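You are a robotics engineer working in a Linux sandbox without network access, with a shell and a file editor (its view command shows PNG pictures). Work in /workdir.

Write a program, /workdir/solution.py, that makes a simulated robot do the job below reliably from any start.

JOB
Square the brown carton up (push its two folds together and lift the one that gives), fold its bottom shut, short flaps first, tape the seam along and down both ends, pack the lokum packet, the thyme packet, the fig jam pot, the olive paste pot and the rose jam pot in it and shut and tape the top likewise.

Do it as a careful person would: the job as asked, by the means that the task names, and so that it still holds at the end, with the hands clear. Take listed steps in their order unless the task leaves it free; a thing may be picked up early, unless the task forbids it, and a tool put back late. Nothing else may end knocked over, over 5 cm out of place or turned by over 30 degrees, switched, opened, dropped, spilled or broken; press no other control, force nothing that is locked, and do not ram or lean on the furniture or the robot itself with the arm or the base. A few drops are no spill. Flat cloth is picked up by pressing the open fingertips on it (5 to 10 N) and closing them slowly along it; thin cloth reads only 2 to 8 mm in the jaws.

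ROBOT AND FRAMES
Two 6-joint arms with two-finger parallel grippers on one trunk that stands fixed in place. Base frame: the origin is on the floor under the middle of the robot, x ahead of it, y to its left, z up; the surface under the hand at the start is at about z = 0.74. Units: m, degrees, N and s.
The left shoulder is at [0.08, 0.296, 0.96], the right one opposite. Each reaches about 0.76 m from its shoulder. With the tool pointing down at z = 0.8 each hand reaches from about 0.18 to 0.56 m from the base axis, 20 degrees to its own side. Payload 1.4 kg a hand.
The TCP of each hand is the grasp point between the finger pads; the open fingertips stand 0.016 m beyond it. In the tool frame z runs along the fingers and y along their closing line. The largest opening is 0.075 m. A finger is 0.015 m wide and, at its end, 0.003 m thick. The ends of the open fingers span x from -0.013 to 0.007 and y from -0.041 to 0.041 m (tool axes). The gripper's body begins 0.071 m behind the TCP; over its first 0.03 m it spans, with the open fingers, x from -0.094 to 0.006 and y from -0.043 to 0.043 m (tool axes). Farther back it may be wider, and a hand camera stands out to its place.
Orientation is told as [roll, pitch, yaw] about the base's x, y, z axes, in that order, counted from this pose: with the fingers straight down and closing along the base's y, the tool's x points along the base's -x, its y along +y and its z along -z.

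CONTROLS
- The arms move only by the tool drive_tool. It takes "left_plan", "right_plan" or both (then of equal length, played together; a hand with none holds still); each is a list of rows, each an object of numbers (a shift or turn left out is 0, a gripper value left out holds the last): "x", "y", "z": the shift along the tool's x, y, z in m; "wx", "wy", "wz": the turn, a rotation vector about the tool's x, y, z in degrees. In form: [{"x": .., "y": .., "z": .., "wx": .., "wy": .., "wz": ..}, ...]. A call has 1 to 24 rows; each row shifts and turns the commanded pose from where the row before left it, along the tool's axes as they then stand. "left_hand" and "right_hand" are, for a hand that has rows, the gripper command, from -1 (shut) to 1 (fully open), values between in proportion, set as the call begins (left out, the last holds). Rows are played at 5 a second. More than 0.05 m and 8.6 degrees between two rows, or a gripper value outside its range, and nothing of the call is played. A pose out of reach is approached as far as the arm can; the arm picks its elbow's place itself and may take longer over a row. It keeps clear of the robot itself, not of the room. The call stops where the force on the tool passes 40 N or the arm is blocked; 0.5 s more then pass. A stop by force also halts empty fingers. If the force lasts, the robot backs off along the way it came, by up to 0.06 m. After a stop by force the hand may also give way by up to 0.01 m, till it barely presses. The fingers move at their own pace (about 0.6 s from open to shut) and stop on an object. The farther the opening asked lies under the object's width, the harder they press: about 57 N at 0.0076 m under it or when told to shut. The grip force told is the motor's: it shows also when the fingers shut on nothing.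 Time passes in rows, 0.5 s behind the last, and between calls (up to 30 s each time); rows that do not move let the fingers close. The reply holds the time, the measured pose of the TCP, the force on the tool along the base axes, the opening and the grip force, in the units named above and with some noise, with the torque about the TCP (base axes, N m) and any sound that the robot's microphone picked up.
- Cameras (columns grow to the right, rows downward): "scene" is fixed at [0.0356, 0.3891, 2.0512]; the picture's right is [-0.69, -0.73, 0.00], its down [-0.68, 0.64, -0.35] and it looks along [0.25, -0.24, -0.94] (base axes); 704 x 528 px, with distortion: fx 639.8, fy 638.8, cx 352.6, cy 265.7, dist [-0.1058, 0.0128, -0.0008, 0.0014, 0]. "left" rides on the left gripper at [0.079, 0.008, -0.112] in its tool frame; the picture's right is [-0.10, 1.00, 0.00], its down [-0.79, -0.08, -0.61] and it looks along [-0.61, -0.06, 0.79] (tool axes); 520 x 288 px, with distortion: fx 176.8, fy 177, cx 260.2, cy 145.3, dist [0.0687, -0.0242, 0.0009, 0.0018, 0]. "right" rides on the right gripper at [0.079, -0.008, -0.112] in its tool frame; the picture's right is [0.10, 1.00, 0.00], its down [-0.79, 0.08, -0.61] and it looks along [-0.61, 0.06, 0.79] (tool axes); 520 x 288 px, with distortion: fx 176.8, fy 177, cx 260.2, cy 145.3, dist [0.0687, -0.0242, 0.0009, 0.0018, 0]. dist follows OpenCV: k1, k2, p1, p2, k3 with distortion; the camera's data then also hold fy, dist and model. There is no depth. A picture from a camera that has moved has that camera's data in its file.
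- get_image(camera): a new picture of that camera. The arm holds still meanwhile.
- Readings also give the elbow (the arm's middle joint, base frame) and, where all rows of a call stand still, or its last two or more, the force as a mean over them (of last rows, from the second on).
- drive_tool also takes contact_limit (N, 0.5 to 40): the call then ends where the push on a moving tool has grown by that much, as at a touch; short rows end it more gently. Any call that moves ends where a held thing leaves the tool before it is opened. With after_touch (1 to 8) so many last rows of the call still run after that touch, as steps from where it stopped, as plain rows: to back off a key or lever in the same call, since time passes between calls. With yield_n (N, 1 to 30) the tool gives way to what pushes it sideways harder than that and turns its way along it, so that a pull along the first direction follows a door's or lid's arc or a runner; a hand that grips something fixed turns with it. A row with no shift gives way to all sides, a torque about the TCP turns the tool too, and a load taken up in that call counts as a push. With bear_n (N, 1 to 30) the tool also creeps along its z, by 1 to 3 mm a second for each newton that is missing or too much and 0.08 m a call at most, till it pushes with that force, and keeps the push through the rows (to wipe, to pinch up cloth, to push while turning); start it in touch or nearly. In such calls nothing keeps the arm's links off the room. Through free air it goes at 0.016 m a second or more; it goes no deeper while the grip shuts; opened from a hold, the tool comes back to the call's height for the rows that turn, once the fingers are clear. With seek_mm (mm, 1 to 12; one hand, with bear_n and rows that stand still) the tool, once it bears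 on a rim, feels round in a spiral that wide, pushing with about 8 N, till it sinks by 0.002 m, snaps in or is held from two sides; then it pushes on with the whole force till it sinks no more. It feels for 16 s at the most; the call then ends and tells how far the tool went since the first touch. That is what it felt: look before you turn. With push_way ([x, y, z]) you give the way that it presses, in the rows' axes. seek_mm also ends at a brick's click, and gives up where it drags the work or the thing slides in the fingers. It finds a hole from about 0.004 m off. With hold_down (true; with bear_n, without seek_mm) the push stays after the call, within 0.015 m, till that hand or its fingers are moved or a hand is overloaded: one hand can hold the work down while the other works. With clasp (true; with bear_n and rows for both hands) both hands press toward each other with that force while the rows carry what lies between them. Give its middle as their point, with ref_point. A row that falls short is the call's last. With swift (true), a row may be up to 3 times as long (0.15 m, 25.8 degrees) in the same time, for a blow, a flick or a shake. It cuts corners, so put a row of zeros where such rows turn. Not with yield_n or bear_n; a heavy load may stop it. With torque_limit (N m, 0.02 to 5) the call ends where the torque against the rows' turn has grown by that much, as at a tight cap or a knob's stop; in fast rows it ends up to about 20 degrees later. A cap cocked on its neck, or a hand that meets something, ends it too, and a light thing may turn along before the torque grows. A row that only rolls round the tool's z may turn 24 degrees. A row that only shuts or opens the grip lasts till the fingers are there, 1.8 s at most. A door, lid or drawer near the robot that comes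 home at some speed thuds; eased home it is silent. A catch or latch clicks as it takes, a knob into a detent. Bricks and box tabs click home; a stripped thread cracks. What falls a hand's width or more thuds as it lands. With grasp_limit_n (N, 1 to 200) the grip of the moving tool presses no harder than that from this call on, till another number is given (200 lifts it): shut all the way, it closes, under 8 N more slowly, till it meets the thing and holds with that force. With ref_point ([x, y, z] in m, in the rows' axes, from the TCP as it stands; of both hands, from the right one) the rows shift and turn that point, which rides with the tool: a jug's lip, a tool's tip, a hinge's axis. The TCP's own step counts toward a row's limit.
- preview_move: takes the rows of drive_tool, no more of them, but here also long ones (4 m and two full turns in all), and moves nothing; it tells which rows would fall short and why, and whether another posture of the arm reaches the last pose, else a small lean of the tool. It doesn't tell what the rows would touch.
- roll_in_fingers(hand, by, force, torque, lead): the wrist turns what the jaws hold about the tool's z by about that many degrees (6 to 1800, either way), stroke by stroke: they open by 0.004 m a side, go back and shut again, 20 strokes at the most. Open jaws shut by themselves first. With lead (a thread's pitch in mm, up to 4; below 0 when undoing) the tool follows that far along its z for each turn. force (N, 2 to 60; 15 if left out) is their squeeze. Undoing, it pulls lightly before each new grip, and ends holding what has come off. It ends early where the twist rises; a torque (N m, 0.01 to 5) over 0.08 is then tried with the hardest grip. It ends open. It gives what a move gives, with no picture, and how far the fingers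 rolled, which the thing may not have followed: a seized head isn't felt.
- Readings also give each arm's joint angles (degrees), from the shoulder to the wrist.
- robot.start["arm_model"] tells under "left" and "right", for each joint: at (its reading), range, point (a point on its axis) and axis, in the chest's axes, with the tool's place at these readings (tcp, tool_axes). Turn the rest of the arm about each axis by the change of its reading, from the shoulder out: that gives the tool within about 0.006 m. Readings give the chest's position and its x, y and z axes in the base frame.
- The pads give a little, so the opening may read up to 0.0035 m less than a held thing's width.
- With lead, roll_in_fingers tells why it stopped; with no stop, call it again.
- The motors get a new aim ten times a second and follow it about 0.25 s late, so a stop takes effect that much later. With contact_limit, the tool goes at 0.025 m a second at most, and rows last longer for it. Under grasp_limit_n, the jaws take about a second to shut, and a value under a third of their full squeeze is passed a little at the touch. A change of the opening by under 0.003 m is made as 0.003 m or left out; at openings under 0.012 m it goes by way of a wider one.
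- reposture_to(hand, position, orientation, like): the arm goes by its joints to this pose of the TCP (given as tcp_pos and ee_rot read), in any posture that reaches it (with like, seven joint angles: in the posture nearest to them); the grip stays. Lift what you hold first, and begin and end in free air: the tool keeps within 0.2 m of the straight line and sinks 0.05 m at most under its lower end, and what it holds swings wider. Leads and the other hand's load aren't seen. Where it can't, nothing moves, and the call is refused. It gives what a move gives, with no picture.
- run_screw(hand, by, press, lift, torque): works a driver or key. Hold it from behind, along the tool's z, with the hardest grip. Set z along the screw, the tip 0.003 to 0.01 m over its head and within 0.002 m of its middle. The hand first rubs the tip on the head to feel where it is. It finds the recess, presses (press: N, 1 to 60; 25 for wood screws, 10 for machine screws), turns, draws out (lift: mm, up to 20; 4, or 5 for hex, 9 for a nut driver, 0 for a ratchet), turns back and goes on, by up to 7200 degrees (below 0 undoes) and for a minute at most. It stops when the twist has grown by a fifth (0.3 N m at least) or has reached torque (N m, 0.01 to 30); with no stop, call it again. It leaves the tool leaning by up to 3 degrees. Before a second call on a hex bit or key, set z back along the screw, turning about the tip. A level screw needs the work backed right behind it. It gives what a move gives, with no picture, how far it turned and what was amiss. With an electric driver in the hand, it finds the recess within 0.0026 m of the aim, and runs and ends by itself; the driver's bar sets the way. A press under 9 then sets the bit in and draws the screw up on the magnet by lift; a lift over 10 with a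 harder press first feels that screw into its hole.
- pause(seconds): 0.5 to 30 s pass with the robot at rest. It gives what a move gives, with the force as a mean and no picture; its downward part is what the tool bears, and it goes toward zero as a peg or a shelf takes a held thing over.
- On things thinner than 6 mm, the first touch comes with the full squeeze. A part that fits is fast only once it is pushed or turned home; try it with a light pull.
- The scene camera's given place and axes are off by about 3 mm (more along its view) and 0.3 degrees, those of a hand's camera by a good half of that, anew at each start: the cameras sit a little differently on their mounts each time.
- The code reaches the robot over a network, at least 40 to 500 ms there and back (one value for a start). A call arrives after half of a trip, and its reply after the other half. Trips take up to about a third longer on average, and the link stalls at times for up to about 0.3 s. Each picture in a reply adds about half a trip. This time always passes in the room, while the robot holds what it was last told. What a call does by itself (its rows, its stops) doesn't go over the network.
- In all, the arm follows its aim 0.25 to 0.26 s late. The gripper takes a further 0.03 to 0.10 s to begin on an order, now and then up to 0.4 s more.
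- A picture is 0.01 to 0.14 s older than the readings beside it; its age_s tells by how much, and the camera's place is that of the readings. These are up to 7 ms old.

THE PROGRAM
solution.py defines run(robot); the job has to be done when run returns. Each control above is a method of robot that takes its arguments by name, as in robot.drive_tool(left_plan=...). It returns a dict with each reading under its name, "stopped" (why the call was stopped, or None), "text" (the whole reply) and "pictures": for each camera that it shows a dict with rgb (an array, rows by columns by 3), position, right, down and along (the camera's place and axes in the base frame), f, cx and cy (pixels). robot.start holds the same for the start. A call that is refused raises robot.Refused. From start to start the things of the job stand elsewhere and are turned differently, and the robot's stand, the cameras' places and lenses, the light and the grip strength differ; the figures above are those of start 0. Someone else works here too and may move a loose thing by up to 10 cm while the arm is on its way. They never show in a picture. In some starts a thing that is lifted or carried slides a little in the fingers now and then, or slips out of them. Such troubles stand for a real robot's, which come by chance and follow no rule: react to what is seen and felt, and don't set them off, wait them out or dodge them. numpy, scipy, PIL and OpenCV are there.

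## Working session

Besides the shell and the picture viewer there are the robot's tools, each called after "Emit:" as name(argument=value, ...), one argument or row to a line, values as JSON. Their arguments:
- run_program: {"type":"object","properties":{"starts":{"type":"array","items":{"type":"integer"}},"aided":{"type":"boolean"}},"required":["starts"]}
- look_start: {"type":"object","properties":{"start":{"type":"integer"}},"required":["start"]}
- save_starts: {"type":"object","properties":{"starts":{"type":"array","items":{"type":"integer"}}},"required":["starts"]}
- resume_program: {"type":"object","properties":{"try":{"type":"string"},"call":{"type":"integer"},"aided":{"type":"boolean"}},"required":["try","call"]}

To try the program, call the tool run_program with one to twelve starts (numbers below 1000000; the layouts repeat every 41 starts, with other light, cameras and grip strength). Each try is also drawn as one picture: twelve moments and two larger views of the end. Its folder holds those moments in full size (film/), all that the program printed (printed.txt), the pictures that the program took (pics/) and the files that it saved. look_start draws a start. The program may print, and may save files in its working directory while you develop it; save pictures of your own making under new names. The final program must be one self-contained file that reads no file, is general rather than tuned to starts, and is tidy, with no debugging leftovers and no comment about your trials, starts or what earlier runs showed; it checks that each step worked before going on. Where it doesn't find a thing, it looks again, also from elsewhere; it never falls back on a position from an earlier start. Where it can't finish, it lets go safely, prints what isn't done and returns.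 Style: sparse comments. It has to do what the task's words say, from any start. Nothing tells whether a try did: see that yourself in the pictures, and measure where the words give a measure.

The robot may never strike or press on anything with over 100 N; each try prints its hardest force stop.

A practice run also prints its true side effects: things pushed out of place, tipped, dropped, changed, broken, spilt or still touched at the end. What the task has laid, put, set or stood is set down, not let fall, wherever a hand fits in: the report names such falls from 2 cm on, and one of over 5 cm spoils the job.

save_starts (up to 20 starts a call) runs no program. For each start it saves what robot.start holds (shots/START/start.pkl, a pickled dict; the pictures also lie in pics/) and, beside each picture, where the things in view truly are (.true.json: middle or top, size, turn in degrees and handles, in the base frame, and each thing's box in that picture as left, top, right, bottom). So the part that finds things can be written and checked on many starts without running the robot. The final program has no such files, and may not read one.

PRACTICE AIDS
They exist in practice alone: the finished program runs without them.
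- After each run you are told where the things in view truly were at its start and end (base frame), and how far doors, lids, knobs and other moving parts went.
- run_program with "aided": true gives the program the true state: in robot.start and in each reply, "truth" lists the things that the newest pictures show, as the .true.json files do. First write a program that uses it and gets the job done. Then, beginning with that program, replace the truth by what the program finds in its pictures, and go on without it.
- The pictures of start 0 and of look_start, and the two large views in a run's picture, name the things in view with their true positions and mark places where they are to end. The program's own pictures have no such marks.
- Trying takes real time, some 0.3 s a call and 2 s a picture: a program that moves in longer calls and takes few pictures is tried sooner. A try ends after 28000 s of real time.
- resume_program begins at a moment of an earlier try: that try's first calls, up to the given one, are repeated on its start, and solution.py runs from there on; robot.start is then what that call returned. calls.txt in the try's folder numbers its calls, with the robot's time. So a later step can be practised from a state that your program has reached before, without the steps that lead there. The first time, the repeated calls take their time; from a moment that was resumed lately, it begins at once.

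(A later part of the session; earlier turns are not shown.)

```bash
cd /workdir; sed -n 262,302p steps.py; cat devjob.py harness.py lq.sh
```

```text
    def fold_bottom_shorts(self):
        """One hand holds the carton by its front flap while the other folds."""
        if self.carton.flaps['far'] < 60:
            goal = self.carton.place + self.fold_spot - self.carton.but(angle=90, keep='front').place
            self.shift(goal, 10)
            self.lead('left', self.take_flap('left', [SIDE_GRIPS['left']]), goal)
            self.see()
            self.fold_short('right')
        if self.carton.flaps['near'] < 60:
            self.take_flap('right', [SIDE_GRIPS['right']])
            self.leave_flap('left')
            self.fold_short('left')
            self.leave_flap('right')

    def fold_longs(self):
        self.shift(self.tape_spots[self.carton.stance])
        for _ in range(3):
            if self.carton.flaps['back'] < 42:
                self.park('left')
                self.fold_back_flap()
        if self.carton.flaps['back'] < 42:
            raise Trouble('the back long flap does not stay folded')
        self.bend_long('front', 82, 43, 12)

    def take_gun(self):
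        """Turns the lying gun so that the hand can take it the way that it tapes, and lifts it."""
        def aims(_):
            pose = lying_gun(self.places['tape gun']) @ TAPING_GRIP
            return [pose + 0.07 * Z, pose]

        def handy(place):
            poses = [lying_gun(place) @ grip + z * Z for grip in (TAPING_GRIP, gun_grip(-0.08, 25, -1)) for z in (0, 0.07)]
            return min(map(self.right.room, poses)) > 12

        for _ in range(3):
            if min(map(self.right.room, aims(0))) < 5:
                goal = next(filter(handy, self.spots('tape gun', range(-30, 91, 10), ())), None)
                if goal is None:
                    raise Trouble('there is no room to turn the tape gun')
                self.slide_gun(goal)
from harness import *
import carton_old as O, inspect
def who(): return '/'.join(f.function for f in inspect.stack(0)[::-1] if f.filename.endswith(('steps.py','table.py')) and f.function[0]!='<')
def true_carton(job,pred,fresh=None):
    T={k[13:]:t for k,t in job.robot.truth.items() if k.startswith('brown carton') and (fresh is None or t['n']>=fresh)}
    c=job.old; pts={}
    for k,t in T.items():
        w=k.split()
        if not w: pts['front']=t['centre']
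        elif w[-1]=='wall': pts[w[0]]=t['centre']; c.angle=180-t['now'] if w[0]=='back' else t['now']
        elif w[-1]=='flap': pts[w[0],w[1]]=t['centre']; c.flaps[w[0],w[1]]=t['now']
    if len(pts)<3: return None
    P=O.Carton(Pose(),c.angle,c.flaps).plates(); A=np.array([P[k][0].p for k in pts]); B=np.array(list(pts.values()))
    R=Rotation.align_vectors(B-B.mean(0),A-A.mean(0))[0].as_matrix(); c.pose=Pose(B.mean(0)-R@A.mean(0),R); s=R[2,1]
    job.tilt=np.degrees(np.arccos(abs(s if abs(s)>.7 else R[2,2]))); job.lift=c.pose.p[2]
    if abs(s)<.7 and abs(R[2,0])>.7:
        job.tilt=np.degrees(np.arccos(abs(R[2,0]))); return Carton('tipped',[*c.pose.p[:2],pred.place[2]+wrap(heading(R[:,1])-90-pred.place[2],180),c.angle,90,90,90,90])
    if abs(s)<.7: return Carton('lying',[*c.pose.p[:2],pred.place[2]+wrap(heading(R[:,1])-pred.place[2]),c.angle,0,0,0,0])
    end='top' if s>0 else 'bottom'
    new=Carton('sealed' if s>0 else 'open',[*c.pose.p[:2],pred.place[2]+wrap(heading(R[:,0])+90-pred.place[2],180),180-c.angle if s>0 else c.angle,0,0,0,0])
    P=c.plates(); return new.but(**{w:c.flaps[min(O.WALLS,key=lambda o:np.linalg.norm((P[o][0].p-new.hinge(w).p)[:2])),end] for w in WALLS})
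def cs(c): return '-' if c is None else f"{c.stance[0]}{xyw(c.place)} {c.angle:.0f}"+('' if c.stance=='lying' else ' '+','.join(f'{a:.0f}' for a in c.flaps.values()))
def true_place(job,name):
    t=job.robot.truth.get({'tray':'cream gift tray','tape gun':'red tape gun'}.get(name,name))
    return t and 'centre' in t and (V(*t['centre'][:2],t['yaw']),t['n'])
_choose=Worker.choose
def choose(s,hand,options,aims,width=0,space=None,**k):
    r=_choose(s,hand,options,aims,width,space,**k)
    if r is None and inspect.stack(0)[1].function=='approach':
        space=space or s.space(skip=['carton']); o=max(options,key=lambda o:s.margin(hand,aims(o),width,space)); out=[]
        for a in aims(o):
            c=space.clearance(s.balls(hand,pose_of(a),width)); c[FINGERTIPS]=9; out.append((round(s.arms[hand].room(pose_of(a))),mm(c.min()),int(c.argmin())))
        w=min(aims(o),key=lambda a:s.arms[hand].room(pose_of(a))); msg=f'choose {o} {out} {s.arms[hand].solve(pose_of(w)).round()}'; log(msg)
        if isinstance(s,Dry): print('  ',msg)
    return r
def cmd_gap(s):
    B={h:arm_balls(Arm(h),solve(h,a.sent)[0],hand_balls(a.width)) for h,a in s.arms.items()}
    return mm(Space([(Pose((9,9,9)),V(0,0,0))],B['left']).clearance(B['right']).min())
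Worker.choose=choose
class Dev(Job):
    crutch=True
    def __init__(s,robot):
        super().__init__(robot); s.old=O.Carton(Pose())
    def see(s,*cameras,loose=()):
        pred=s.carton; n0=s.robot.n+1; views=s.views(*cameras); true=true_carton(s,pred,n0)
        found=find_carton(views,[pred,*s.or_else],loose); SEES.append(dict(ns=[v.n for v in views],pred=(pred.stance,pred.state),true=true and (true.stance,true.state),loose=loose,who=who(),or_else=[(c.stance,c.state) for c in s.or_else]))
        if found is None:
            log('see BAD none',who().split('/')[-1],cs(true),'pred',cs(pred))
            if not (s.crutch and true): raise Trouble('the carton is not as expected')
        s.carton,s.or_else=found or true,[]
        if true is None: return log('see',who().split('/')[-1],cs(s.carton),'no truth')
        d=s.carton.state-true.state; bad=np.hypot(*d[:2])>.012 or (abs(d[2:])*(np.minimum(s.carton.state,true.state)[2:]<V(999,999,999,78,999,78))>V(4,7,11,14,11,14)).any() or true.stance!=s.carton.stance
        log('see',who().split('/')[-1],cs(true),'err',mm(d[:2]),d[2:4].round(),'BAD '+cs(s.carton) if bad else '',f'tilt {s.tilt:.0f}' if s.tilt>3 else '')
        if bad and s.crutch:
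            s.carton=true
    def locate(s,name,hand,*a):
        super().locate(name,hand,*a); t=true_place(s,name)
        if t:
            d=s.places[name]-t[0]; d[2]=0 if 'pot' in name else wrap(d[2],360 if 'gun' in name else 180); bad=np.hypot(*d[:2])>.015 or abs(d[2])>8
            log('loc',name[:5],xyw(t[0]),'err',xyw(d),'BAD' if bad else '','' if t[1]>=s.robot.n-1 else 'old')
            if bad and s.crutch and t[1]>=s.robot.n-1: s.places[name]=t[0]
        else: log('loc',name[:5],xyw(s.places[name]))
    def follow(s,speed=.04,drag=0,**ways):
        if not (len(s.held['right']) and 'right' in ways): return super().follow(speed,drag,**ways)
        for a in ways['right']:
            super().follow(speed,drag,right=[a]); F=s.carton.frame.inv()
            log('roll',mm(F@a.pose@a.at)[1:],mm(F@s.right.pose@a.at),mm(F.R@s.bias['right'])[1:],(F.R@s.right.aim.force).round(1)[1:],s.rig.reply['text'].count('rip')-s.rig.reply['text'].count('grip'))
    def note(s,*w):
        if w[0]=='sweep':
            F=s.carton.frame.inv()
            return log('swp',w[1],*[f"{h[0]}{mm(F.R@(s.arms[h].tip-a.pose@TIP))}{(F.R@s.arms[h].aim.force).round().astype(int).tolist()}".replace(' ','') for h,a in w[2].items()],'gap',cmd_gap(s))
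        if w[0]=='tips':
            F=s.carton.frame.inv(); s.views('scene'); c=true_carton(s,s.carton,s.robot.n)
            return log('tips',w[1],*[f"{h[0]}{mm(F@a.pose@a.aim.at)}{(F.R@a.felt).round(1).tolist()}".replace(' ','') for h,a in s.arms.items()],cs(c)[:18],round(s.tilt),mm(s.lift-TABLE))
        w=[round(1000*float(x),1) if isinstance(x,float) else x for x in w]
        if w[0] in('put','left'):
            s.views('left'); t=s.robot.truth.get(w[1]); w+=[mm(s.carton.frame.inv()@t['centre']),t.get('tilt'),'tip',mm(s.carton.frame.inv()@s.left.pose@HOLD)] if t and 'centre' in t else []
        elif w[0].startswith('gun'):
            s.views('scene','right'); t=s.robot.truth.get('red tape gun'); F=s.carton.frame.inv(); G=s.right.pose@TAPING_GRIP.inv()
            w+=['roller',mm(F@G@ROLLER),'off',t and mm(F.R@(t['centre']-G.p)),cs(true_carton(s,s.carton,s.robot.n-1))]
        elif w[0] in('crease','hanging'):
            s.views('scene'); w+=[cs(true_carton(s,s.carton,s.robot.n)),round(s.tilt)]
        log('note',*w)
class Dry(Job):
    def __init__(s,robot):
        super().__init__(robot)
        for a in s.arms.values(): a.calibrate(np.r_[0,.5,0,3,0,-1,np.zeros(2),.008,np.zeros(8)]); a.restart()
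    def see(s,*a,**k): pass
    def locate(s,*a,**k): pass
    def pin(s): super().pin(); return True
STEPS=['look_round','clear_tray','square_up','fold_bottom_shorts','fold_longs','tape','turn_over','pack','fold_top_shorts','fold_longs','tape','put_back']
def play(robot,last=11,cls=Dev):
    resume,first=None,0
    if robot.start['time']>1:
        def gap(f):
            j=pickle.load(open(f,'rb'))[0]
            return max(abs(j.arms[h].q-np.delete(robot.start[h+'_joint angles'],2)).max() for h in SIDE)
        f=min(sorted(glob.glob('/workdir/runs/0[5-9]*/state_[0-9]*.pkl')+glob.glob('/workdir/runs/[1-9]*/state_[0-9]*.pkl'))[::-1][:150],key=gap); assert gap(f)<1.5,(f,gap(f))
        k=f.split('state_')[1][:-4]; resume,first=(f.split('/')[-2],k),int(k)+1
    job=begin(robot,cls,resume); job.or_else=[]
    if resume and not hasattr(job,'turn_spot'): job.plan_spots()
    def go():
        for k in range(first,last+1):
            getattr(job,STEPS[k])()
            if k==0:
                for sh,v in zip(SHOTS,VIEWS): sh['pose']=v.pose
                log('front',mm(job.front),'rear',mm(job.rear),'flat',xyw(job.carton.place),cs(true_carton(job,job.carton)))
            if cls is Dev: checkpoint(job,k)
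            finish()
    guarded(go)
import pickle, glob, time, traceback, re, os
from steps import *
np.set_printoptions(precision=3,suppress=True,linewidth=200)
class Tap:
    """counts calls, logs stops and sounds, keeps the truth"""
    def __init__(s,r): s.r=r; s.n=0; s.start=r.start; s.Refused=r.Refused; s.truth={}; s.t=0; s.note(r.start)
    def note(s,out):
        s.t=out.get('time',s.t)
        for t in out.get('truth',[]): s.truth[t['name']]=dict(t,n=s.n)
    def __getattr__(s,k):
        if k.startswith('__'): raise AttributeError(k)
        f=getattr(s.r,k)
        def g(**a):
            try: out=f(**a)
            except s.Refused as e: log('REFUSED',k,str(e)[:200]); raise
            s.n+=1; s.note(out)
            if out.get('stopped'): log('  STOP',out['stopped'][:130])
            ex=[l for l in out.get('text','').split('\n') if l and not l.startswith(('time','left_','right_','chest','left joints','right joints','truth','stopped','stops so','picture','scene','left:','right:'))]
            if ex and k!='get_image': log('  TXT',' | '.join(ex)[:200])
            return out
        return g
TAP=[None]
def log(*a):
    with open('log.txt','a') as f: print(f'#{TAP[0].n}',*a,file=f)
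def mm(v): return np.round(np.asarray(v)*1000).astype(int).tolist()
def xyw(x): return None if x is None else '(%.0f %.0f %.1f)'%tuple(np.asarray(x)*V(1000,1000,1))
SHOTS=[]; SEES=[]; VIEWS=[]
_view=Eyes.view
def view(self,camera,picture=None):
    v=_view(self,camera,picture); tap=TAP[0]
    if tap:
        if len(VIEWS)<40: VIEWS.append(v)
        v.n=tap.n; SHOTS.append(dict(n=tap.n,camera=camera,pose=v.pose,joints=v.joints,wood=dict(self.wood),f=v.f,centre=v.centre,lens=v.lens,
            balls=np.vstack([arm_balls(a,a.joints,hand_balls(a.width)) for a in self.rig.arms.values()]),truth={k:t for k,t in tap.truth.items() if t['n']==tap.n}))
    return v
Eyes.view=view
def load_views(run,ns=None):
    d=sorted(glob.glob(f'/workdir/runs/{run}*'))[-1]; out=[]
    S=pickle.load(open(d+'/shots.pkl','rb')); F=sorted(glob.glob(d+'/pics/*.png'),key=lambda f:int(os.path.basename(f).split('_')[0]))[-len(S):]
    for s,f in zip(S,F):
        assert s['camera'] in f,(s['n'],f)
        if ns is not None and s['n'] not in ns: continue
        rgb=cv2.imread(f)[...,::-1].copy()
        v=View(s['camera'],dict(rgb=rgb,f=s['f'][0],fy=s['f'][1],cx=s['centre'][0],cy=s['centre'][1],dist=s['lens']),s['pose'],s['balls'],s['wood']); v.joints,v.n,v.truth=s['joints'],s['n'],s['truth']; out.append(v)
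    return out
def checkpoint(job,name):
    tap=job.robot; job.robot=job.rig.robot=None; reply,job.rig.reply=job.rig.reply,None; lk,job.lookouts=job.lookouts,None
    pickle.dump((job,tap.n,tap.truth),open(f'state_{name}.pkl','wb')); job.robot=job.rig.robot=tap; job.rig.reply=reply; job.lookouts=lk
    log(f'== {name} t={tap.t:.0f} cpu={time.process_time():.0f} real={time.time()-T0:.0f}')
def restore(run,name):
    return pickle.load(open(sorted(glob.glob(f'/workdir/runs/{run}*'))[-1]+f'/state_{name}.pkl','rb'))
T0=time.time()
def begin(robot,cls,resume=None):
    tap=TAP[0]=Tap(robot)
    if not resume: return cls(tap)
    job,tap.n,tap.truth=restore(*resume); job.__class__=cls; job.robot=job.rig.robot=tap; job.rig.reply=robot.start
    job.lookouts={hand:lookouts(hand,job.eyes.mounts[hand]) for hand in SIDE}
    return job
def finish(): pickle.dump(SHOTS,open('shots.pkl','wb')); pickle.dump(SEES,open('sees.pkl','wb'))
def guarded(f):
    try: f()
    except Exception as e: log('EXC',traceback.format_exc()[-900:]); print('EXC',repr(e)[:100])
    finish()
#!/bin/bash
# lq.sh run [tail]: only what went wrong, then the last lines
for d in runs/$1*; do echo "--- $d $(grep -E '==' $d/log.txt | awk '{printf "%s:%s ",$3,substr($1,2)}') $(grep -E '==' $d/log.txt | tail -1 | cut -d' ' -f4-)"
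grep -E 'BAD|STOP|REFUSED|TXT|choose|RETRY' $d/log.txt | grep -v -E 'heard: (rip|snap)(, (rip|snap))*$' | sed 's/err \[/[/; s/  */ /g' | cut -c1-${W:-130} | head -${N:-12}
if grep -q -E 'EXC|GAVE' $d/log.txt; then echo ...; grep -v -e '^    ' -e Traceback -e '^$' -e ' roll ' -e 'harness.py' -e 'devjob.py' -e 'heard: rip$' $d/log.txt | tail -${2:-8} | sed 's/err \[/[/; s/  */ /g; s/ File "\/workdir\// /; s/", line / /' | cut -c1-${W:-130}; fi; done
```

Emit:
resume_program(
  try="072_start7",
  call=336,
  aided=true,
)

```text
start 7: the program ran to its end; ended at 1184 s after 395 calls; force stops 0; side effects: none; picture: runs/073_start7/film.png
truly, at the start (base frame, m): brown carton middle [0.494, -0.031, 0.742], turned -129.0 degrees; lokum packet middle [0.555, 0.394, 0.759], turned -168.0 degrees; brown carton inside top [0.459, -0.003, 0.813], turned -129.0 degrees; thyme packet middle [0.437, 0.37, 0.761], turned -168.0 degrees; fig jam pot middle [0.6, 0.324, 0.765], turned -168.0 degrees; olive paste pot middle [0.521, 0.308, 0.765], turned -168.0 degrees; rose jam pot middle [0.443, 0.292, 0.765], turned -168.0 degrees; brown carton back bottom flap middle [0.338, -0.085, 0.751], turned to 0.0 degrees (shut 90.0, open 0.0); brown carton right bottom flap middle [0.322, -0.111, 0.744], turned to -0.0 degrees (shut 90.0, open 0.0); brown carton back wall middle [0.405, -0.14, 0.751], turned to 178.0 degrees (shut 90.0, open 0.0); brown carton front bottom flap middle [0.427, 0.023, 0.742], turned to 0.0 degrees (shut 90.0, open 0.0); brown carton left bottom flap middle [0.449, 0.044, 0.748], turned to 0.0 degrees (shut 90.0, open 0.0); brown carton left wall middle [0.513, -0.008, 0.748], turned to 2.0 degrees (shut 90.0, open 0.0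); brown carton back top flap middle [0.472, -0.194, 0.751], turned to 0.0 degrees (shut 90.0, open 0.0); brown carton front top flap middle [0.561, -0.086, 0.742], turned to 0.0 degrees (shut 90.0, open 0.0); brown carton left top flap middle [0.577, -0.06, 0.748], turned to 0.0 degrees (shut 90.0, open 0.0)
truly, at the end (base frame, m): brown carton middle [0.363, -0.131, 0.792], turned 136.0 degrees; red tape gun middle [0.553, -0.46, 0.769], turned 19.0 degrees; cream gift tray middle [0.497, 0.336, 0.746], turned -169.0 degrees
truly, parts that move: brown carton back bottom flap turns from 90 (shut) to 0 (open) degrees: 0 at the start, -2.8 to 90.7 on the way, 90 at the end; brown carton right bottom flap turns from 90 (shut) to 0 (open) degrees: -0 at the start, -0 to 140.9 on the way, 89.7 at the end; brown carton back wall turns from 90 (shut) to 0 (open) degrees: 178 at the start, 64 to 178 on the way, 91.7 at the end; brown carton front bottom flap turns from 90 (shut) to 0 (open) degrees: 0 at the start, -2.7 to 90.3 on the way, 90 at the end; brown carton left bottom flap turns from 90 (shut) to 0 (open) degrees: 0 at the start, 0 to 144.5 on the way, 89.7 at the end; brown carton left wall turns from 90 (shut) to 0 (open) degrees: 2 at the start, 2 to 116 on the way, 88.3 at the end; brown carton back top flap turns from 90 (shut) to 0 (open) degrees: 0 at the start, -2.1 to 90.7 on the way, 90.3 at the end; brown carton front top flap turns from 90 (shut) to 0 (open) degrees: 0 at the start, -3.1 to 90.3 on the way, 90.3 at the end
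```

```bash
cd /workdir; ./lq.sh 073; grep -v -e ' roll ' -e swp -e 'heard: rip' runs/073_start7/log.txt | cut -c1-170 | head -90
```

```text
--- runs/073_start7 6:383 7:525 8:557 9:627 10:706 11:731  t=1184 cpu=35 real=1735
#661 TXT left hand out of reach, approached as far as the arm can: row 6 (row 6: the arm would meet the other arm; short by 0.012 
#340 see tip_over o(436 -95 58.7) 87 90,90,90,90 err [7, -3] [-0. -0.]  
#344 see tip_over o(436 -95 58.7) 87 90,90,90,90 err [6, -2] [0. 1.]  
#350 tips (0.04, 0.115, 0, 5) l[74,40,116][7.8,-4.6,-1.4] r[-76,39,116][-8.0,1.7,0.0] o(438 -95 58.8) 87 0 121
#352 tips (0.02, 0.2, 0, 5) l[73,21,206][0.3,6.5,-1.5] r[-75,19,198][-3.0,1.0,-3.8] t(436 -93 59.4) 87 31 172
#354 tips (0.02, 0.103, 0, 5) l[74,11,141][3.5,5.2,7.6] r[-69,15,126][-8.2,0.6,7.1] t(424 -79 59.3) 87 3 103
#356 tips (0.02, 0.106, 0.025) l[98,18,114][-5.6,7.8,1.1] r[-99,19,107][3.1,-1.5,-3.8] t(423 -82 59.2) 87 3 103
#359 see tip_over t(422 -82 59.2) 87 90,90,90,90 err [7, -6] [0. 1.]  
#362 see tip_over t(422 -82 59.2) 87 90,90,90,90 err [8, -5] [-1.  0.]  
#365 see tip_over t(422 -82 59.2) 87 90,90,90,90 err [6, -2] [-0.  0.]  
#374 tips (0.057, 0.1035, 0, 5) l[76,56,99][8.3,-3.7,-2.2] r[-74,56,104][-9.8,0.3,3.6] t(426 -81 57.4) 87 3 104
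#376 tips (0.037000000000000005, 0.172, 0, 5) l[75,39,164][5.1,0.5,-2.9] r[-73,34,175][-4.3,1.9,-3.2] s(390 -67 59.2) 93 10 117
#378 tips (0.037000000000000005, 0.103, 0, 5) l[74,36,107][4.2,1.5,3.4] r[-74,33,104][-5.3,-1.9,3.4] s(388 -58 58.2) 93 1 53
#380 tips (0.037000000000000005, 0.106, 0.025) l[100,37,108][-2.4,1.6,0.8] r[-98,36,108][2.3,0.0,-3.6] s(388 -58 57.5) 93 0 52
#383 see tip_over s(388 -58 57.5) 93 1,0,2,1 err [7, -3] [ 1. -2.]  
#383 == 6 t=627 cpu=10 real=836
#388 see take_flap s(388 -58 57.6) 93 1,0,2,1 err [7, -4] [-0.  0.]  
#400 see shift s(374 -35 43.8) 93 -1,0,1,1 err [7, -5] [0. 0.]  
#403 see splay s(374 -35 43.8) 93 -1,0,1,1 err [8, -7] [0. 0.]  
#406 see splay s(374 -35 43.9) 93 -1,0,1,1 err [9, -6] [-0. -1.]  
#417 see splay s(372 -32 44.0) 93 -1,-40,1,-37 err [7, -3] [-1. -1.]  
#421 loc thyme (437 370 -168.0) err (8 -2 0.0)  
#429 see pack_good s(372 -32 44.0) 93 -1,-40,1,-37 err [7, -3] [0. 0.]  
#436 note put thyme packet [26, 57, 30] 12 tip [28, 34, 37]
#439 note left thyme packet [29, 57, 24] 0 tip [0, -29, 217]
#442 loc lokum (555 394 -168.0) err (8 -2 0.0)  
#452 see pack_good s(372 -32 44.0) 93 -1,-40,1,-37 err [8, -2] [ 0. -0.]  
#458 note put lokum packet [-33, 55, 34] 18 tip [-29, 33, 35]
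#461 note left lokum packet [-36, 56, 22] 0 tip [3, -28, 217]
#464 loc fig j (596 318 -169.0) err (6 -2 0.0)  
#474 see pack_good s(372 -32 44.0) 93 -1,-40,1,-37 err [7, -3] [-0.  0.]  
#478 note put fig jam pot [-4, -8, 32] 11 tip [-2, -19, 49]
#481 note left fig jam pot [-4, -3, 27] 5 tip [-3, -30, 224]
#484 loc rose  (440 285 -169.0) err (10 -1 0.0)  
#493 see pack_good s(372 -32 44.0) 93 -1,-40,1,-37 err [7, -3] [0. 0.]  
#500 note put rose jam pot [28, -57, 32] 12 tip [29, -65, 46]
#503 note left rose jam pot [32, -57, 29] 0 tip [-2, -34, 230]
#506 loc olive (518 301 -169.0) err (9 3 0.0)  
#515 see pack_good s(373 -31 44.2) 93 -1,-40,1,-37 err [7, -3] [-0.  0.]  
#522 note put olive paste pot [-36, -60, 36] 11 tip [-31, -63, 48]
#525 note left olive paste pot [-39, -60, 29] 0 tip [-2, -32, 240]
#525 == 7 t=850 cpu=19 real=1127
#528 see fold_top_shorts s(371 -33 44.0) 93 -1,-40,1,-37 err [7, -3] [-1.  1.]  
#531 see fold_top_shorts s(371 -33 44.2) 93 -1,-40,1,-37 err [8, -5] [-1.  2.]  
#557 see fold_top_shorts s(371 -33 44.2) 93 -1,73,0,92 err [7, -4] [-1. -3.]  
#557 == 8 t=895 cpu=23 real=1212
#563 see take_flap s(371 -33 44.1) 93 -1,73,0,92 err [6, -2] [-1.  0.]  
#575 see shift s(410 -74 46.3) 93 -1,73,0,92 err [6, -1] [-0.  0.]  
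#580 see fold_back_flap s(410 -74 46.3) 93 -1,73,0,92 err [7, -3] [-0.  1.]  
#586 see bend_long s(410 -74 46.3) 93 -3,98,0,99 err [7, -3] [-0.  1.]  
#590 note crease back s(410 -74 46.3) 93 -3,99,50,100 0
#596 see bend_long s(410 -74 46.3) 93 -3,99,25,100 err [5, -1] [0. 2.]  
#599 see fold_back_flap s(410 -74 46.3) 93 -3,99,25,101 err [5, -2] [ 0. -0.]  
#608 note crease back s(410 -74 46.3) 93 -2,101,91,102 0
#614 see fold_back_flap s(410 -74 46.3) 93 -2,85,52,92 err [5, -2] [ 0. -2.]  
#617 see bend_long s(410 -74 46.3) 93 -2,85,52,92 err [5, 0] [-0.  0.]  
#621 note crease front s(410 -74 47.0) 92 79,90,88,90 1
#627 see bend_long s(411 -77 46.5) 92 45,88,53,88 err [3, -1] [ 0. -1.]  
#627 == 9 t=1021 cpu=30 real=1420
#630 loc tape  (537 -480 39.0) err (3 -5 0.4)  
#640 see hold_flaps s(411 -77 46.5) 92 45,88,53,88 err [6, -2] [0. 0.]  
#643 see hold_flaps s(411 -77 46.5) 92 82,89,85,90 err [7, -5] [-0.  1.]  
#649 note gun wall 7.0 -113.3 roller [4, -113, 43] off [-3, 13, 0] s(411 -77 46.5) 92 84,89,86,90
#651   TXT heard: snap, rip
#660 note gun top roller [1, -47, 116] off [-4, 12, -1] s(411 -77 46.4) 92 90,90,90,90
#661   TXT left hand out of reach, approached as far as the arm can: row 6 (row 6: the arm would meet the other arm; short by 0.012 m and 0.0 degrees)
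#670 note gun end roller [1, 81, 114] off [-4, 10, -4] s(411 -77 46.4) 92 90,90,90,90
#680   TXT heard: snap, rip
#682 note gun down roller [1, 114, 48] off [-6, 13, -5] s(412 -77 46.4) 92 90,90,90,90
#683   TXT heard: snap, rip
#684   TXT heard: snap
#700 see tape s(411 -77 46.8) 92 90,90,90,90 err [6, -3] [-0.  1.]  
#706 note tape {'top': np.float64(1.0), 'near': np.float64(1.0), 'far': np.float64(1.0)}
#706 == 10 t=1148 cpu=33 real=1693
#709 loc tape  (539 -483 40.0) err (3 0 -0.1)  
#729 loc tape  (553 -460 19.0) err (1 4 2.0)  
#731 == 11 t=1184 cpu=35 real=1735
```

View /workdir/runs/073_start7/film.png

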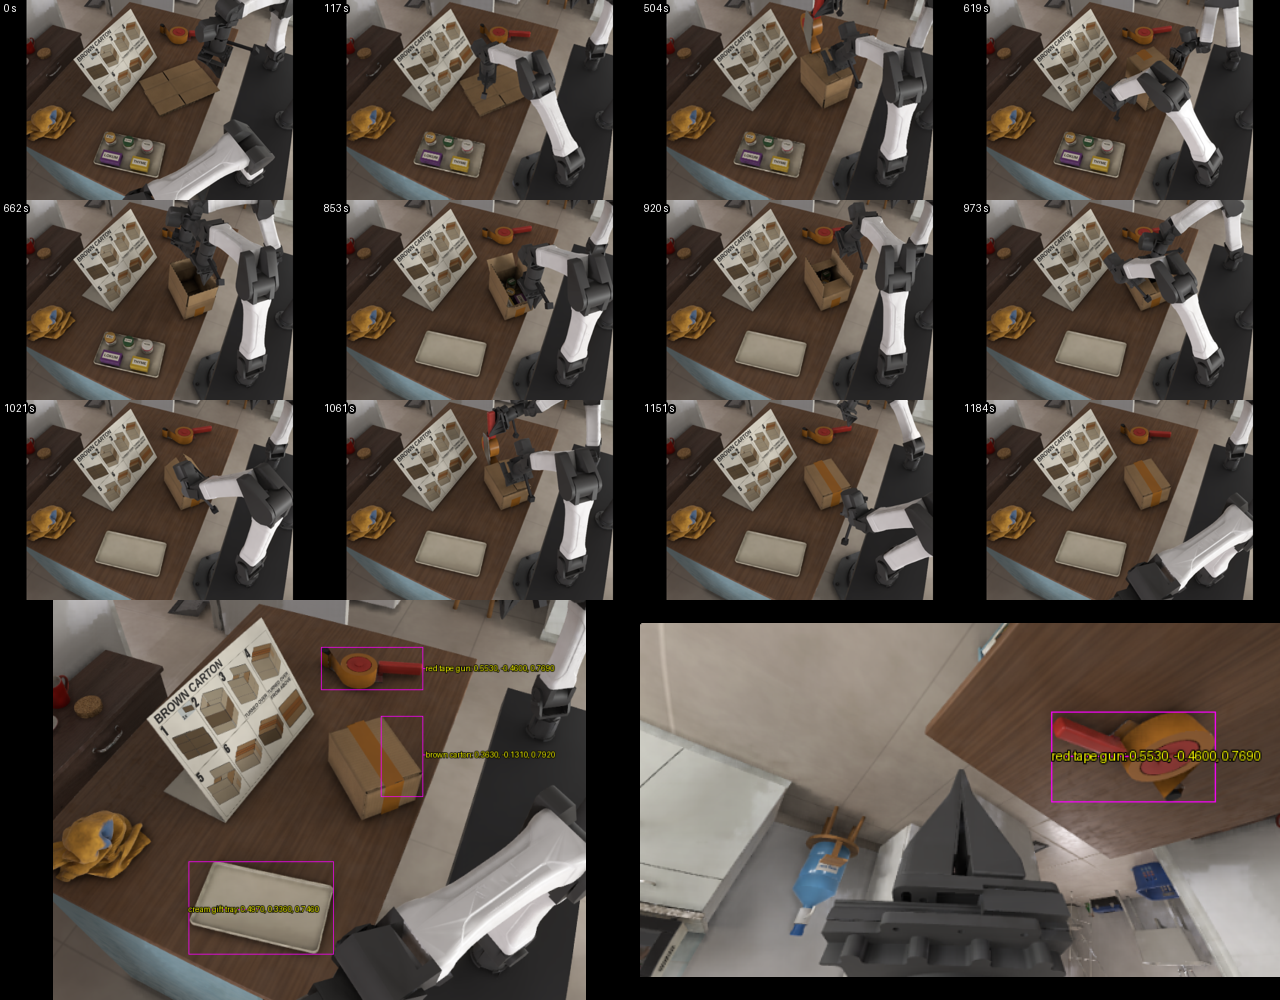

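```bash
cd /workdir; cat work.py
```

```text
from room import *

# ---------------------------------------------------------------- moving about and looking round

NOTHING = np.zeros((0, 4))


def pose_of(aim):
    return aim.pose if isinstance(aim, Aim) else aim


def across(v, way):
    return v - way * (way @ v) / (way @ way + 1e-9)


def lookouts(hand, mount):
    """Postures to look from, with their cameras' places and axes."""
    rng, found = np.random.default_rng(1), []
    while len(found) < 2500:
        R = leaning(rng.uniform(-180, 180), rng.uniform(0, 75)) @ rz(rng.uniform(-180, 180))
        pose = Pose(rng.uniform((0.2, -0.2, 0.8), (0.62, 0.65, 1.1)) * V(1, SIDE[hand], 1), R)
        q, room = solve(hand, pose)
        if room > 12 and q[2] > 45:
            found.append((q, (pose @ mount).p, (pose @ mount).R))
    return [np.array(column) for column in zip(*found)]


def in_sight(places, frames, points):
    """The share of the points that each hand camera shows past its own fingers."""
    x, y, z = np.einsum('cpi,cij->jcp', points - places[:, None], frames)
    return ((z > 0.08) & (abs(x) < 1.25 * z) & (y > -0.72 * z) & (y < np.where(abs(x) < 0.55 * z, -0.1, 0.65) * z)).mean(1)


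class Worker:
    def __init__(self, robot):
        self.robot, self.rig = robot, Rig(robot)
        self.arms, self.left, self.right = self.rig.arms, self.rig.left, self.rig.right
        self.eyes = Eyes(self.rig)
        self.lookouts = {hand: lookouts(hand, self.eyes.mounts[hand]) for hand in SIDE}
        self.held = {hand: NOTHING for hand in SIDE}
        self.things = {'table': [TOP], 'unknown': [(Pose((0.6, 0, TABLE)), V(0.46, 0.9, 0.07)), (Pose((0.83, -0.15, TABLE)), V(0.3, 0.5, 0.3))]}
        self.places, self.bias, self.led = {}, dict.fromkeys(SIDE, 0), {}
        self.carton, self.or_else = None, []

    def move(self, hand, *aims, **options):
        self.bias[hand] = 0
        self.led.pop(hand, None)
        return self.rig.move(**{hand: list(aims)}, **options)

    def space(self, hand=None, skip=(), more=(), passing=()):
        """What the hand has to keep clear of, the other arm on its way included; without a hand, the room alone."""
        boxes = [*TRUNK, *more] + [box for name, boxes in self.things.items() if name not in skip for box in boxes]
        boxes += [(on_table(*place), BULK[name]) for name, place in self.places.items() if name not in skip]
        if self.carton and 'carton' not in skip:
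            boxes += self.carton.plates()
        others = [np.vstack([self.balls(other, pose_of(aim)) for aim in [self.arms[other].aim, *passing]])
                  for other in SIDE if hand not in (other, None)]
        return Space(boxes, *others)

    def balls(self, hand, pose, width=None):
        arm = self.arms[hand]
        return arm_balls(arm, arm.solve(pose), np.vstack([hand_balls(arm.width if width is None else width), self.held[hand]]))

    def margin(self, hand, aims, width, space):
        """The least of the degrees to the joints' limits and the millimetres to the room, fingertips aside."""
        arm, poses = self.arms[hand], [pose_of(aim) for aim in aims]
        room = min(arm.room(pose) for pose in poses)
        if room < 0:
            return room - 100
        return min(room, min(1000 * np.delete(space.clearance(self.balls(hand, pose, width)), FINGERTIPS).min() + 4 for pose in poses))

    def choose(self, hand, options, aims, width=0, space=None, cost=lambda option: 0, ample=14):
        """The option whose aims the arm reaches best, or None."""
        space, best = space or self.space(skip=['carton']), (-np.inf, None, None)
        for option in sorted(options, key=cost):
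            if ample - cost(option) <= best[0]:
                break
            margin = self.margin(hand, aims(option), width, space)
            best = max(best, (min(margin, ample) - cost(option), margin, option), key=lambda entry: entry[0])
        return best[2] if best[1] >= 0 else None

    def travel(self, hand, goal, width=None, skip=(), margin=0.02):
        arm = self.arms[hand]
        balls = np.vstack([hand_balls(max(arm.width, width or 0)), self.held[hand]])
        grip = {} if width is None else {hand: width}
        for _ in range(3):
            if arm.astray:
                self.rig.anchor(hand)
            way = find_way(arm, arm.solve(arm.aim.pose), arm.solve(pose_of(goal)), self.space(hand, skip), balls, margin)
            if self.move(hand, *map(arm.forward, way), joints=True, speed=0.22, spin=40, grip=grip):
                return
        raise Trouble(f'the {hand} arm is stopped on its way')

    def approach(self, hand, options, aims, width, look, **how):
        """Goes to the first aim of the best option and looks; anew if the thing has been moved meanwhile."""
        for _ in range(4):
            option = self.choose(hand, options, aims, width, **how)
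            if option is None:
                raise Trouble(f'the {hand} hand cannot get there')
            start = pose_of(aims(option)[0])
            self.travel(hand, start, width)
            look()
            if start.gap(pose_of(aims(option)[0]))[0] < 0.02:
                return option
        raise Trouble('the thing does not stay in its place')

    def reach(self, hand, pose, within=0.0015, speed=0.06):
        """Gets the fingertips to a pose in free air exactly."""
        self.move(hand, pose, speed=speed, wait=1)
        for _ in range(3):
            if np.linalg.norm(self.arms[hand].tip - pose @ TIP) > within:
                self.rig.settle(hand)

    def follow(self, speed=0.04, drag=0, **ways):
        """Takes the hands through their aims against a drag, and takes out the error across each aim's force."""
        for aims in zip(*ways.values()):
            aims, sent = dict(zip(ways, aims)), {}
            for hand, aim in aims.items():
                step = across(aim.pose @ aim.at - self.led.get(hand, self.arms[hand].aim.pose) @ aim.at, aim.force)
                sent[hand] = Aim(aim.pose + self.bias[hand], aim.force + drag * step / max(np.linalg.norm(step), 0.005), aim.at)
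            self.rig.move(**sent, speed=speed, spin=25)
            for hand, aim in aims.items():
                miss = across(aim.pose @ aim.at - self.arms[hand].pose @ aim.at, aim.force)
                self.led[hand], self.bias[hand] = aim.pose, np.clip(self.bias[hand] + 0.6 * miss, -0.015, 0.015)

    def sweep(self, pushes, angles, force, most, braces={}):
        """Takes each hand through its aims push(angle, force), adding the force that it lacks to keep up. A brace holds the carton in place."""
        def capped(f):
            return f * min(1, most / (np.linalg.norm(f) + 1e-9))

        extra = dict.fromkeys(SIDE, 0)
        for angle in angles:
            aims = {hand: push(angle, force(angle)) for hand, push in pushes.items()}
            for _ in range(3):
                added = {hand: capped(aim.force + extra[hand]) - aim.force for hand, aim in aims.items()}
                counter = -sum(aim.force for aim in aims.values()) * V(0.5, 0.5, 0)
                added.update({hand: capped(counter + extra[hand]) for hand in braces})
                every = {**aims, **braces}
                self.rig.move(**{hand: Aim(aim.pose, aim.force + added[hand]) for hand, aim in every.items()}, speed=0.07)
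                extra = {hand: added[hand] + 0.8 * self.arms[hand].lack() for hand in aims}
                extra.update({hand: added[hand] - counter + 0.8 * self.arms[hand].lack(V(1, 1, 0)) * V(1, 1, 0) for hand in braces})
                self.note('sweep', angle, every)
                lag = sum(np.linalg.norm((aim.pose @ TIP - self.arms[hand].tip) * V(1, 1, hand in aims)) for hand, aim in every.items())
                if lag < 0.007 * len(every):
                    break
            if lag > 0.012 + 0.006 * len(every):
                return False
        return True

    @lru_cache(1)
    def slide_way(self, start, goal, half, skip):
        """Places to slide a thing through, clear of the others."""
        space = self.space(skip=('table', 'carton', *skip))
        outline = box_balls(Pose((0, 0, 0.01)), V(*half[:2], 0.001), 0.012)
        start, goal = V(*start), V(*goal[:2], start[2] + wrap(goal[2] - start[2]))
        ways = []
        for dx, dy, share in product((0, -0.03, 0.03, -0.06, 0.06), (0, -0.03, 0.03, -0.06, 0.06), (0.5, 0.15, 0.85)):
            middle = start + (goal - start) * V(0.5, 0.5, share) + V(dx, dy, 0)
            way = np.vstack([np.linspace(start, middle, 4), np.linspace(middle, goal, 4)[1:]])
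            gaps = [space.clearance(placed(on_table(*place), outline)).min() for place in way]
            ways.append((np.minimum(gaps, 0.01).sum() - 0.05 * np.hypot(dx, dy) - 0.002 * abs(share - 0.5), way))
        return max(ways, key=lambda entry: entry[0])[1]

    def watch(self, hand, points, distance=0.33, unlike=None, facing=Z):
        """Takes the hand to where its camera shows the points and the arm doesn't hide them from above."""
        arm, space = self.arms[hand], self.space(hand)
        joints, places, frames = self.lookouts[hand]
        ways = points.mean(0) - places
        far = np.linalg.norm(ways, axis=1)
        score = (in_sight(places, frames, points) - 3 * abs(far - distance) + 1.5 * np.minimum(-ways @ facing / far, 0.6)
                 - 0.002 * np.abs(joints - arm.joints).max(1) + 1.5 * np.minimum(SIDE[hand] * -ways[:, 1], 0.1))
        if unlike is not None:
            score += 3 * np.minimum(np.linalg.norm(places - unlike, axis=1), 0.2)
        rays = points - self.eyes.scene.p
        rays /= np.linalg.norm(rays, axis=1, keepdims=True)
        best = (-np.inf, None)
        for k in np.argsort(-score):
            if score[k] < best[0]:
                break
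            balls = arm_balls(arm, joints[k], hand_balls(0))
            if space.clearance(balls).min() > 0.05:
                hidden = np.linalg.norm(np.cross((balls[:, :3] - self.eyes.scene.p)[:, None], rays), axis=2) < balls[:, 3:] + 0.01
                best = max(best, (score[k] - hidden.any(0).mean(), k))
        self.travel(hand, arm.forward(joints[best[1]]), 0)

    def views(self, *cameras):
        return [self.eyes.view(camera) for camera in cameras or ('scene', 'left', 'right')]

    def park(self, hand):
        self.travel(hand, Pose((0.24, 0.55 * SIDE[hand], 1.0), leaning(55 * SIDE[hand], 15)), 0 if not len(self.held[hand]) else None, margin=0.03)

    def tour(self, hand, marks, count=12):
        """Views of the marks from postures as unlike as can be."""
        arm, space = self.arms[hand], self.space(hand)
        joints, places, frames = self.lookouts[hand]
        share = [in_sight(places, frames, points) for points in marks]
        good = np.argsort(np.maximum(np.linalg.norm(places - marks[0].mean(0), axis=1), 0.55) - np.minimum(share[0], 0.5), kind='stable')[:400]
        good = [k for k in good if space.clearance(arm_balls(arm, joints[k], hand_balls(0))).min() > 0.05]
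        chosen, apart = [], np.full(len(good), 200.0)
        for _ in range(count):
            chosen.append(good[np.argmax(apart * (1 + share[0][good] + share[1][good]))])
            apart = np.minimum(apart, np.linalg.norm((joints[good] - joints[chosen[-1]]) * V(1, 1, 1, 1, 1, 0.6), axis=1))
        views = []
        while chosen:
            chosen.sort(key=lambda k: -np.abs(joints[k] - arm.joints).max())
            self.travel(hand, arm.forward(joints[chosen.pop()]), 0, margin=0.035)
            views += self.views(hand)
        self.park(hand)
        return views

    def survey(self):
        """Finds the arms' errors. Gives the views that this took."""
        for hand in SIDE:
            self.park(hand)
        views = self.views()
        self.eyes.learn_wood(views)
        leaflet = find_leaflet(views[:1], find_front(views[:1]))
        if leaflet is not None:
            self.things['unknown'][1:] = leaflet_boxes(leaflet)
        board = on_table(*(V(0.66, -0.15, 0) if leaflet is None else leaflet))
        marks = [board @ np.array([[x, y, 1.8 * x] for x in (0.02, 0.11) for y in (-0.15, 0, 0.15)]),
                 board @ np.array([[x, y, 0] for x in (-0.3, -0.12) for y in (-0.15, 0.15)])]
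        for hand in SIDE:
            views += self.tour(hand, marks)
        self.eyes.learn_wood(views)
        matches = match_features(views)
        self.eyes.calibrate(views, matches, (0.1, 0.07, 0.05, 0.03, 0.02, 0.015, 0.01, 0.007))
        self.eyes.calibrate(views, matches, (0.012, 0.009, 0.006, 0.005, 0.004, 0.004), find_flat(views))
        for arm in self.arms.values():
            arm.rebase()
        return views

    def seek(self, what, hand, finder, middle, views=None):
        """What the finder makes of the views; where that is nothing, of wider ones from other places."""
        views = views or self.views('scene', hand)
        for radius in (0.1, 0.14, 0.18, None):
            found = finder(views)
            if found is not None:
                return found
            if radius is None:
                raise Trouble(f'the {what} is not to be seen')
            self.watch(hand, ring(V(*middle[:2], TABLE), radius, 0.03), 0.25 + radius, self.eyes.place(hand, self.arms[hand].joints).p)
            views = self.views('scene', hand)

    def locate(self, name, hand, views=None, middle=None, radius=0.14):
        middle = self.places[name] if middle is None else middle
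        self.places[name] = self.seek(name, hand, lambda views: find_thing(views, name, near(middle, radius)), middle, views)

    def see(self, *cameras, loose=()):
        """Finds the carton anew, from where the hands are."""
        found = find_carton(self.views(*cameras), [self.carton, *self.or_else], loose)
        if found is None:
            raise Trouble('the carton is not as expected')
        self.carton, self.or_else = found, []
```

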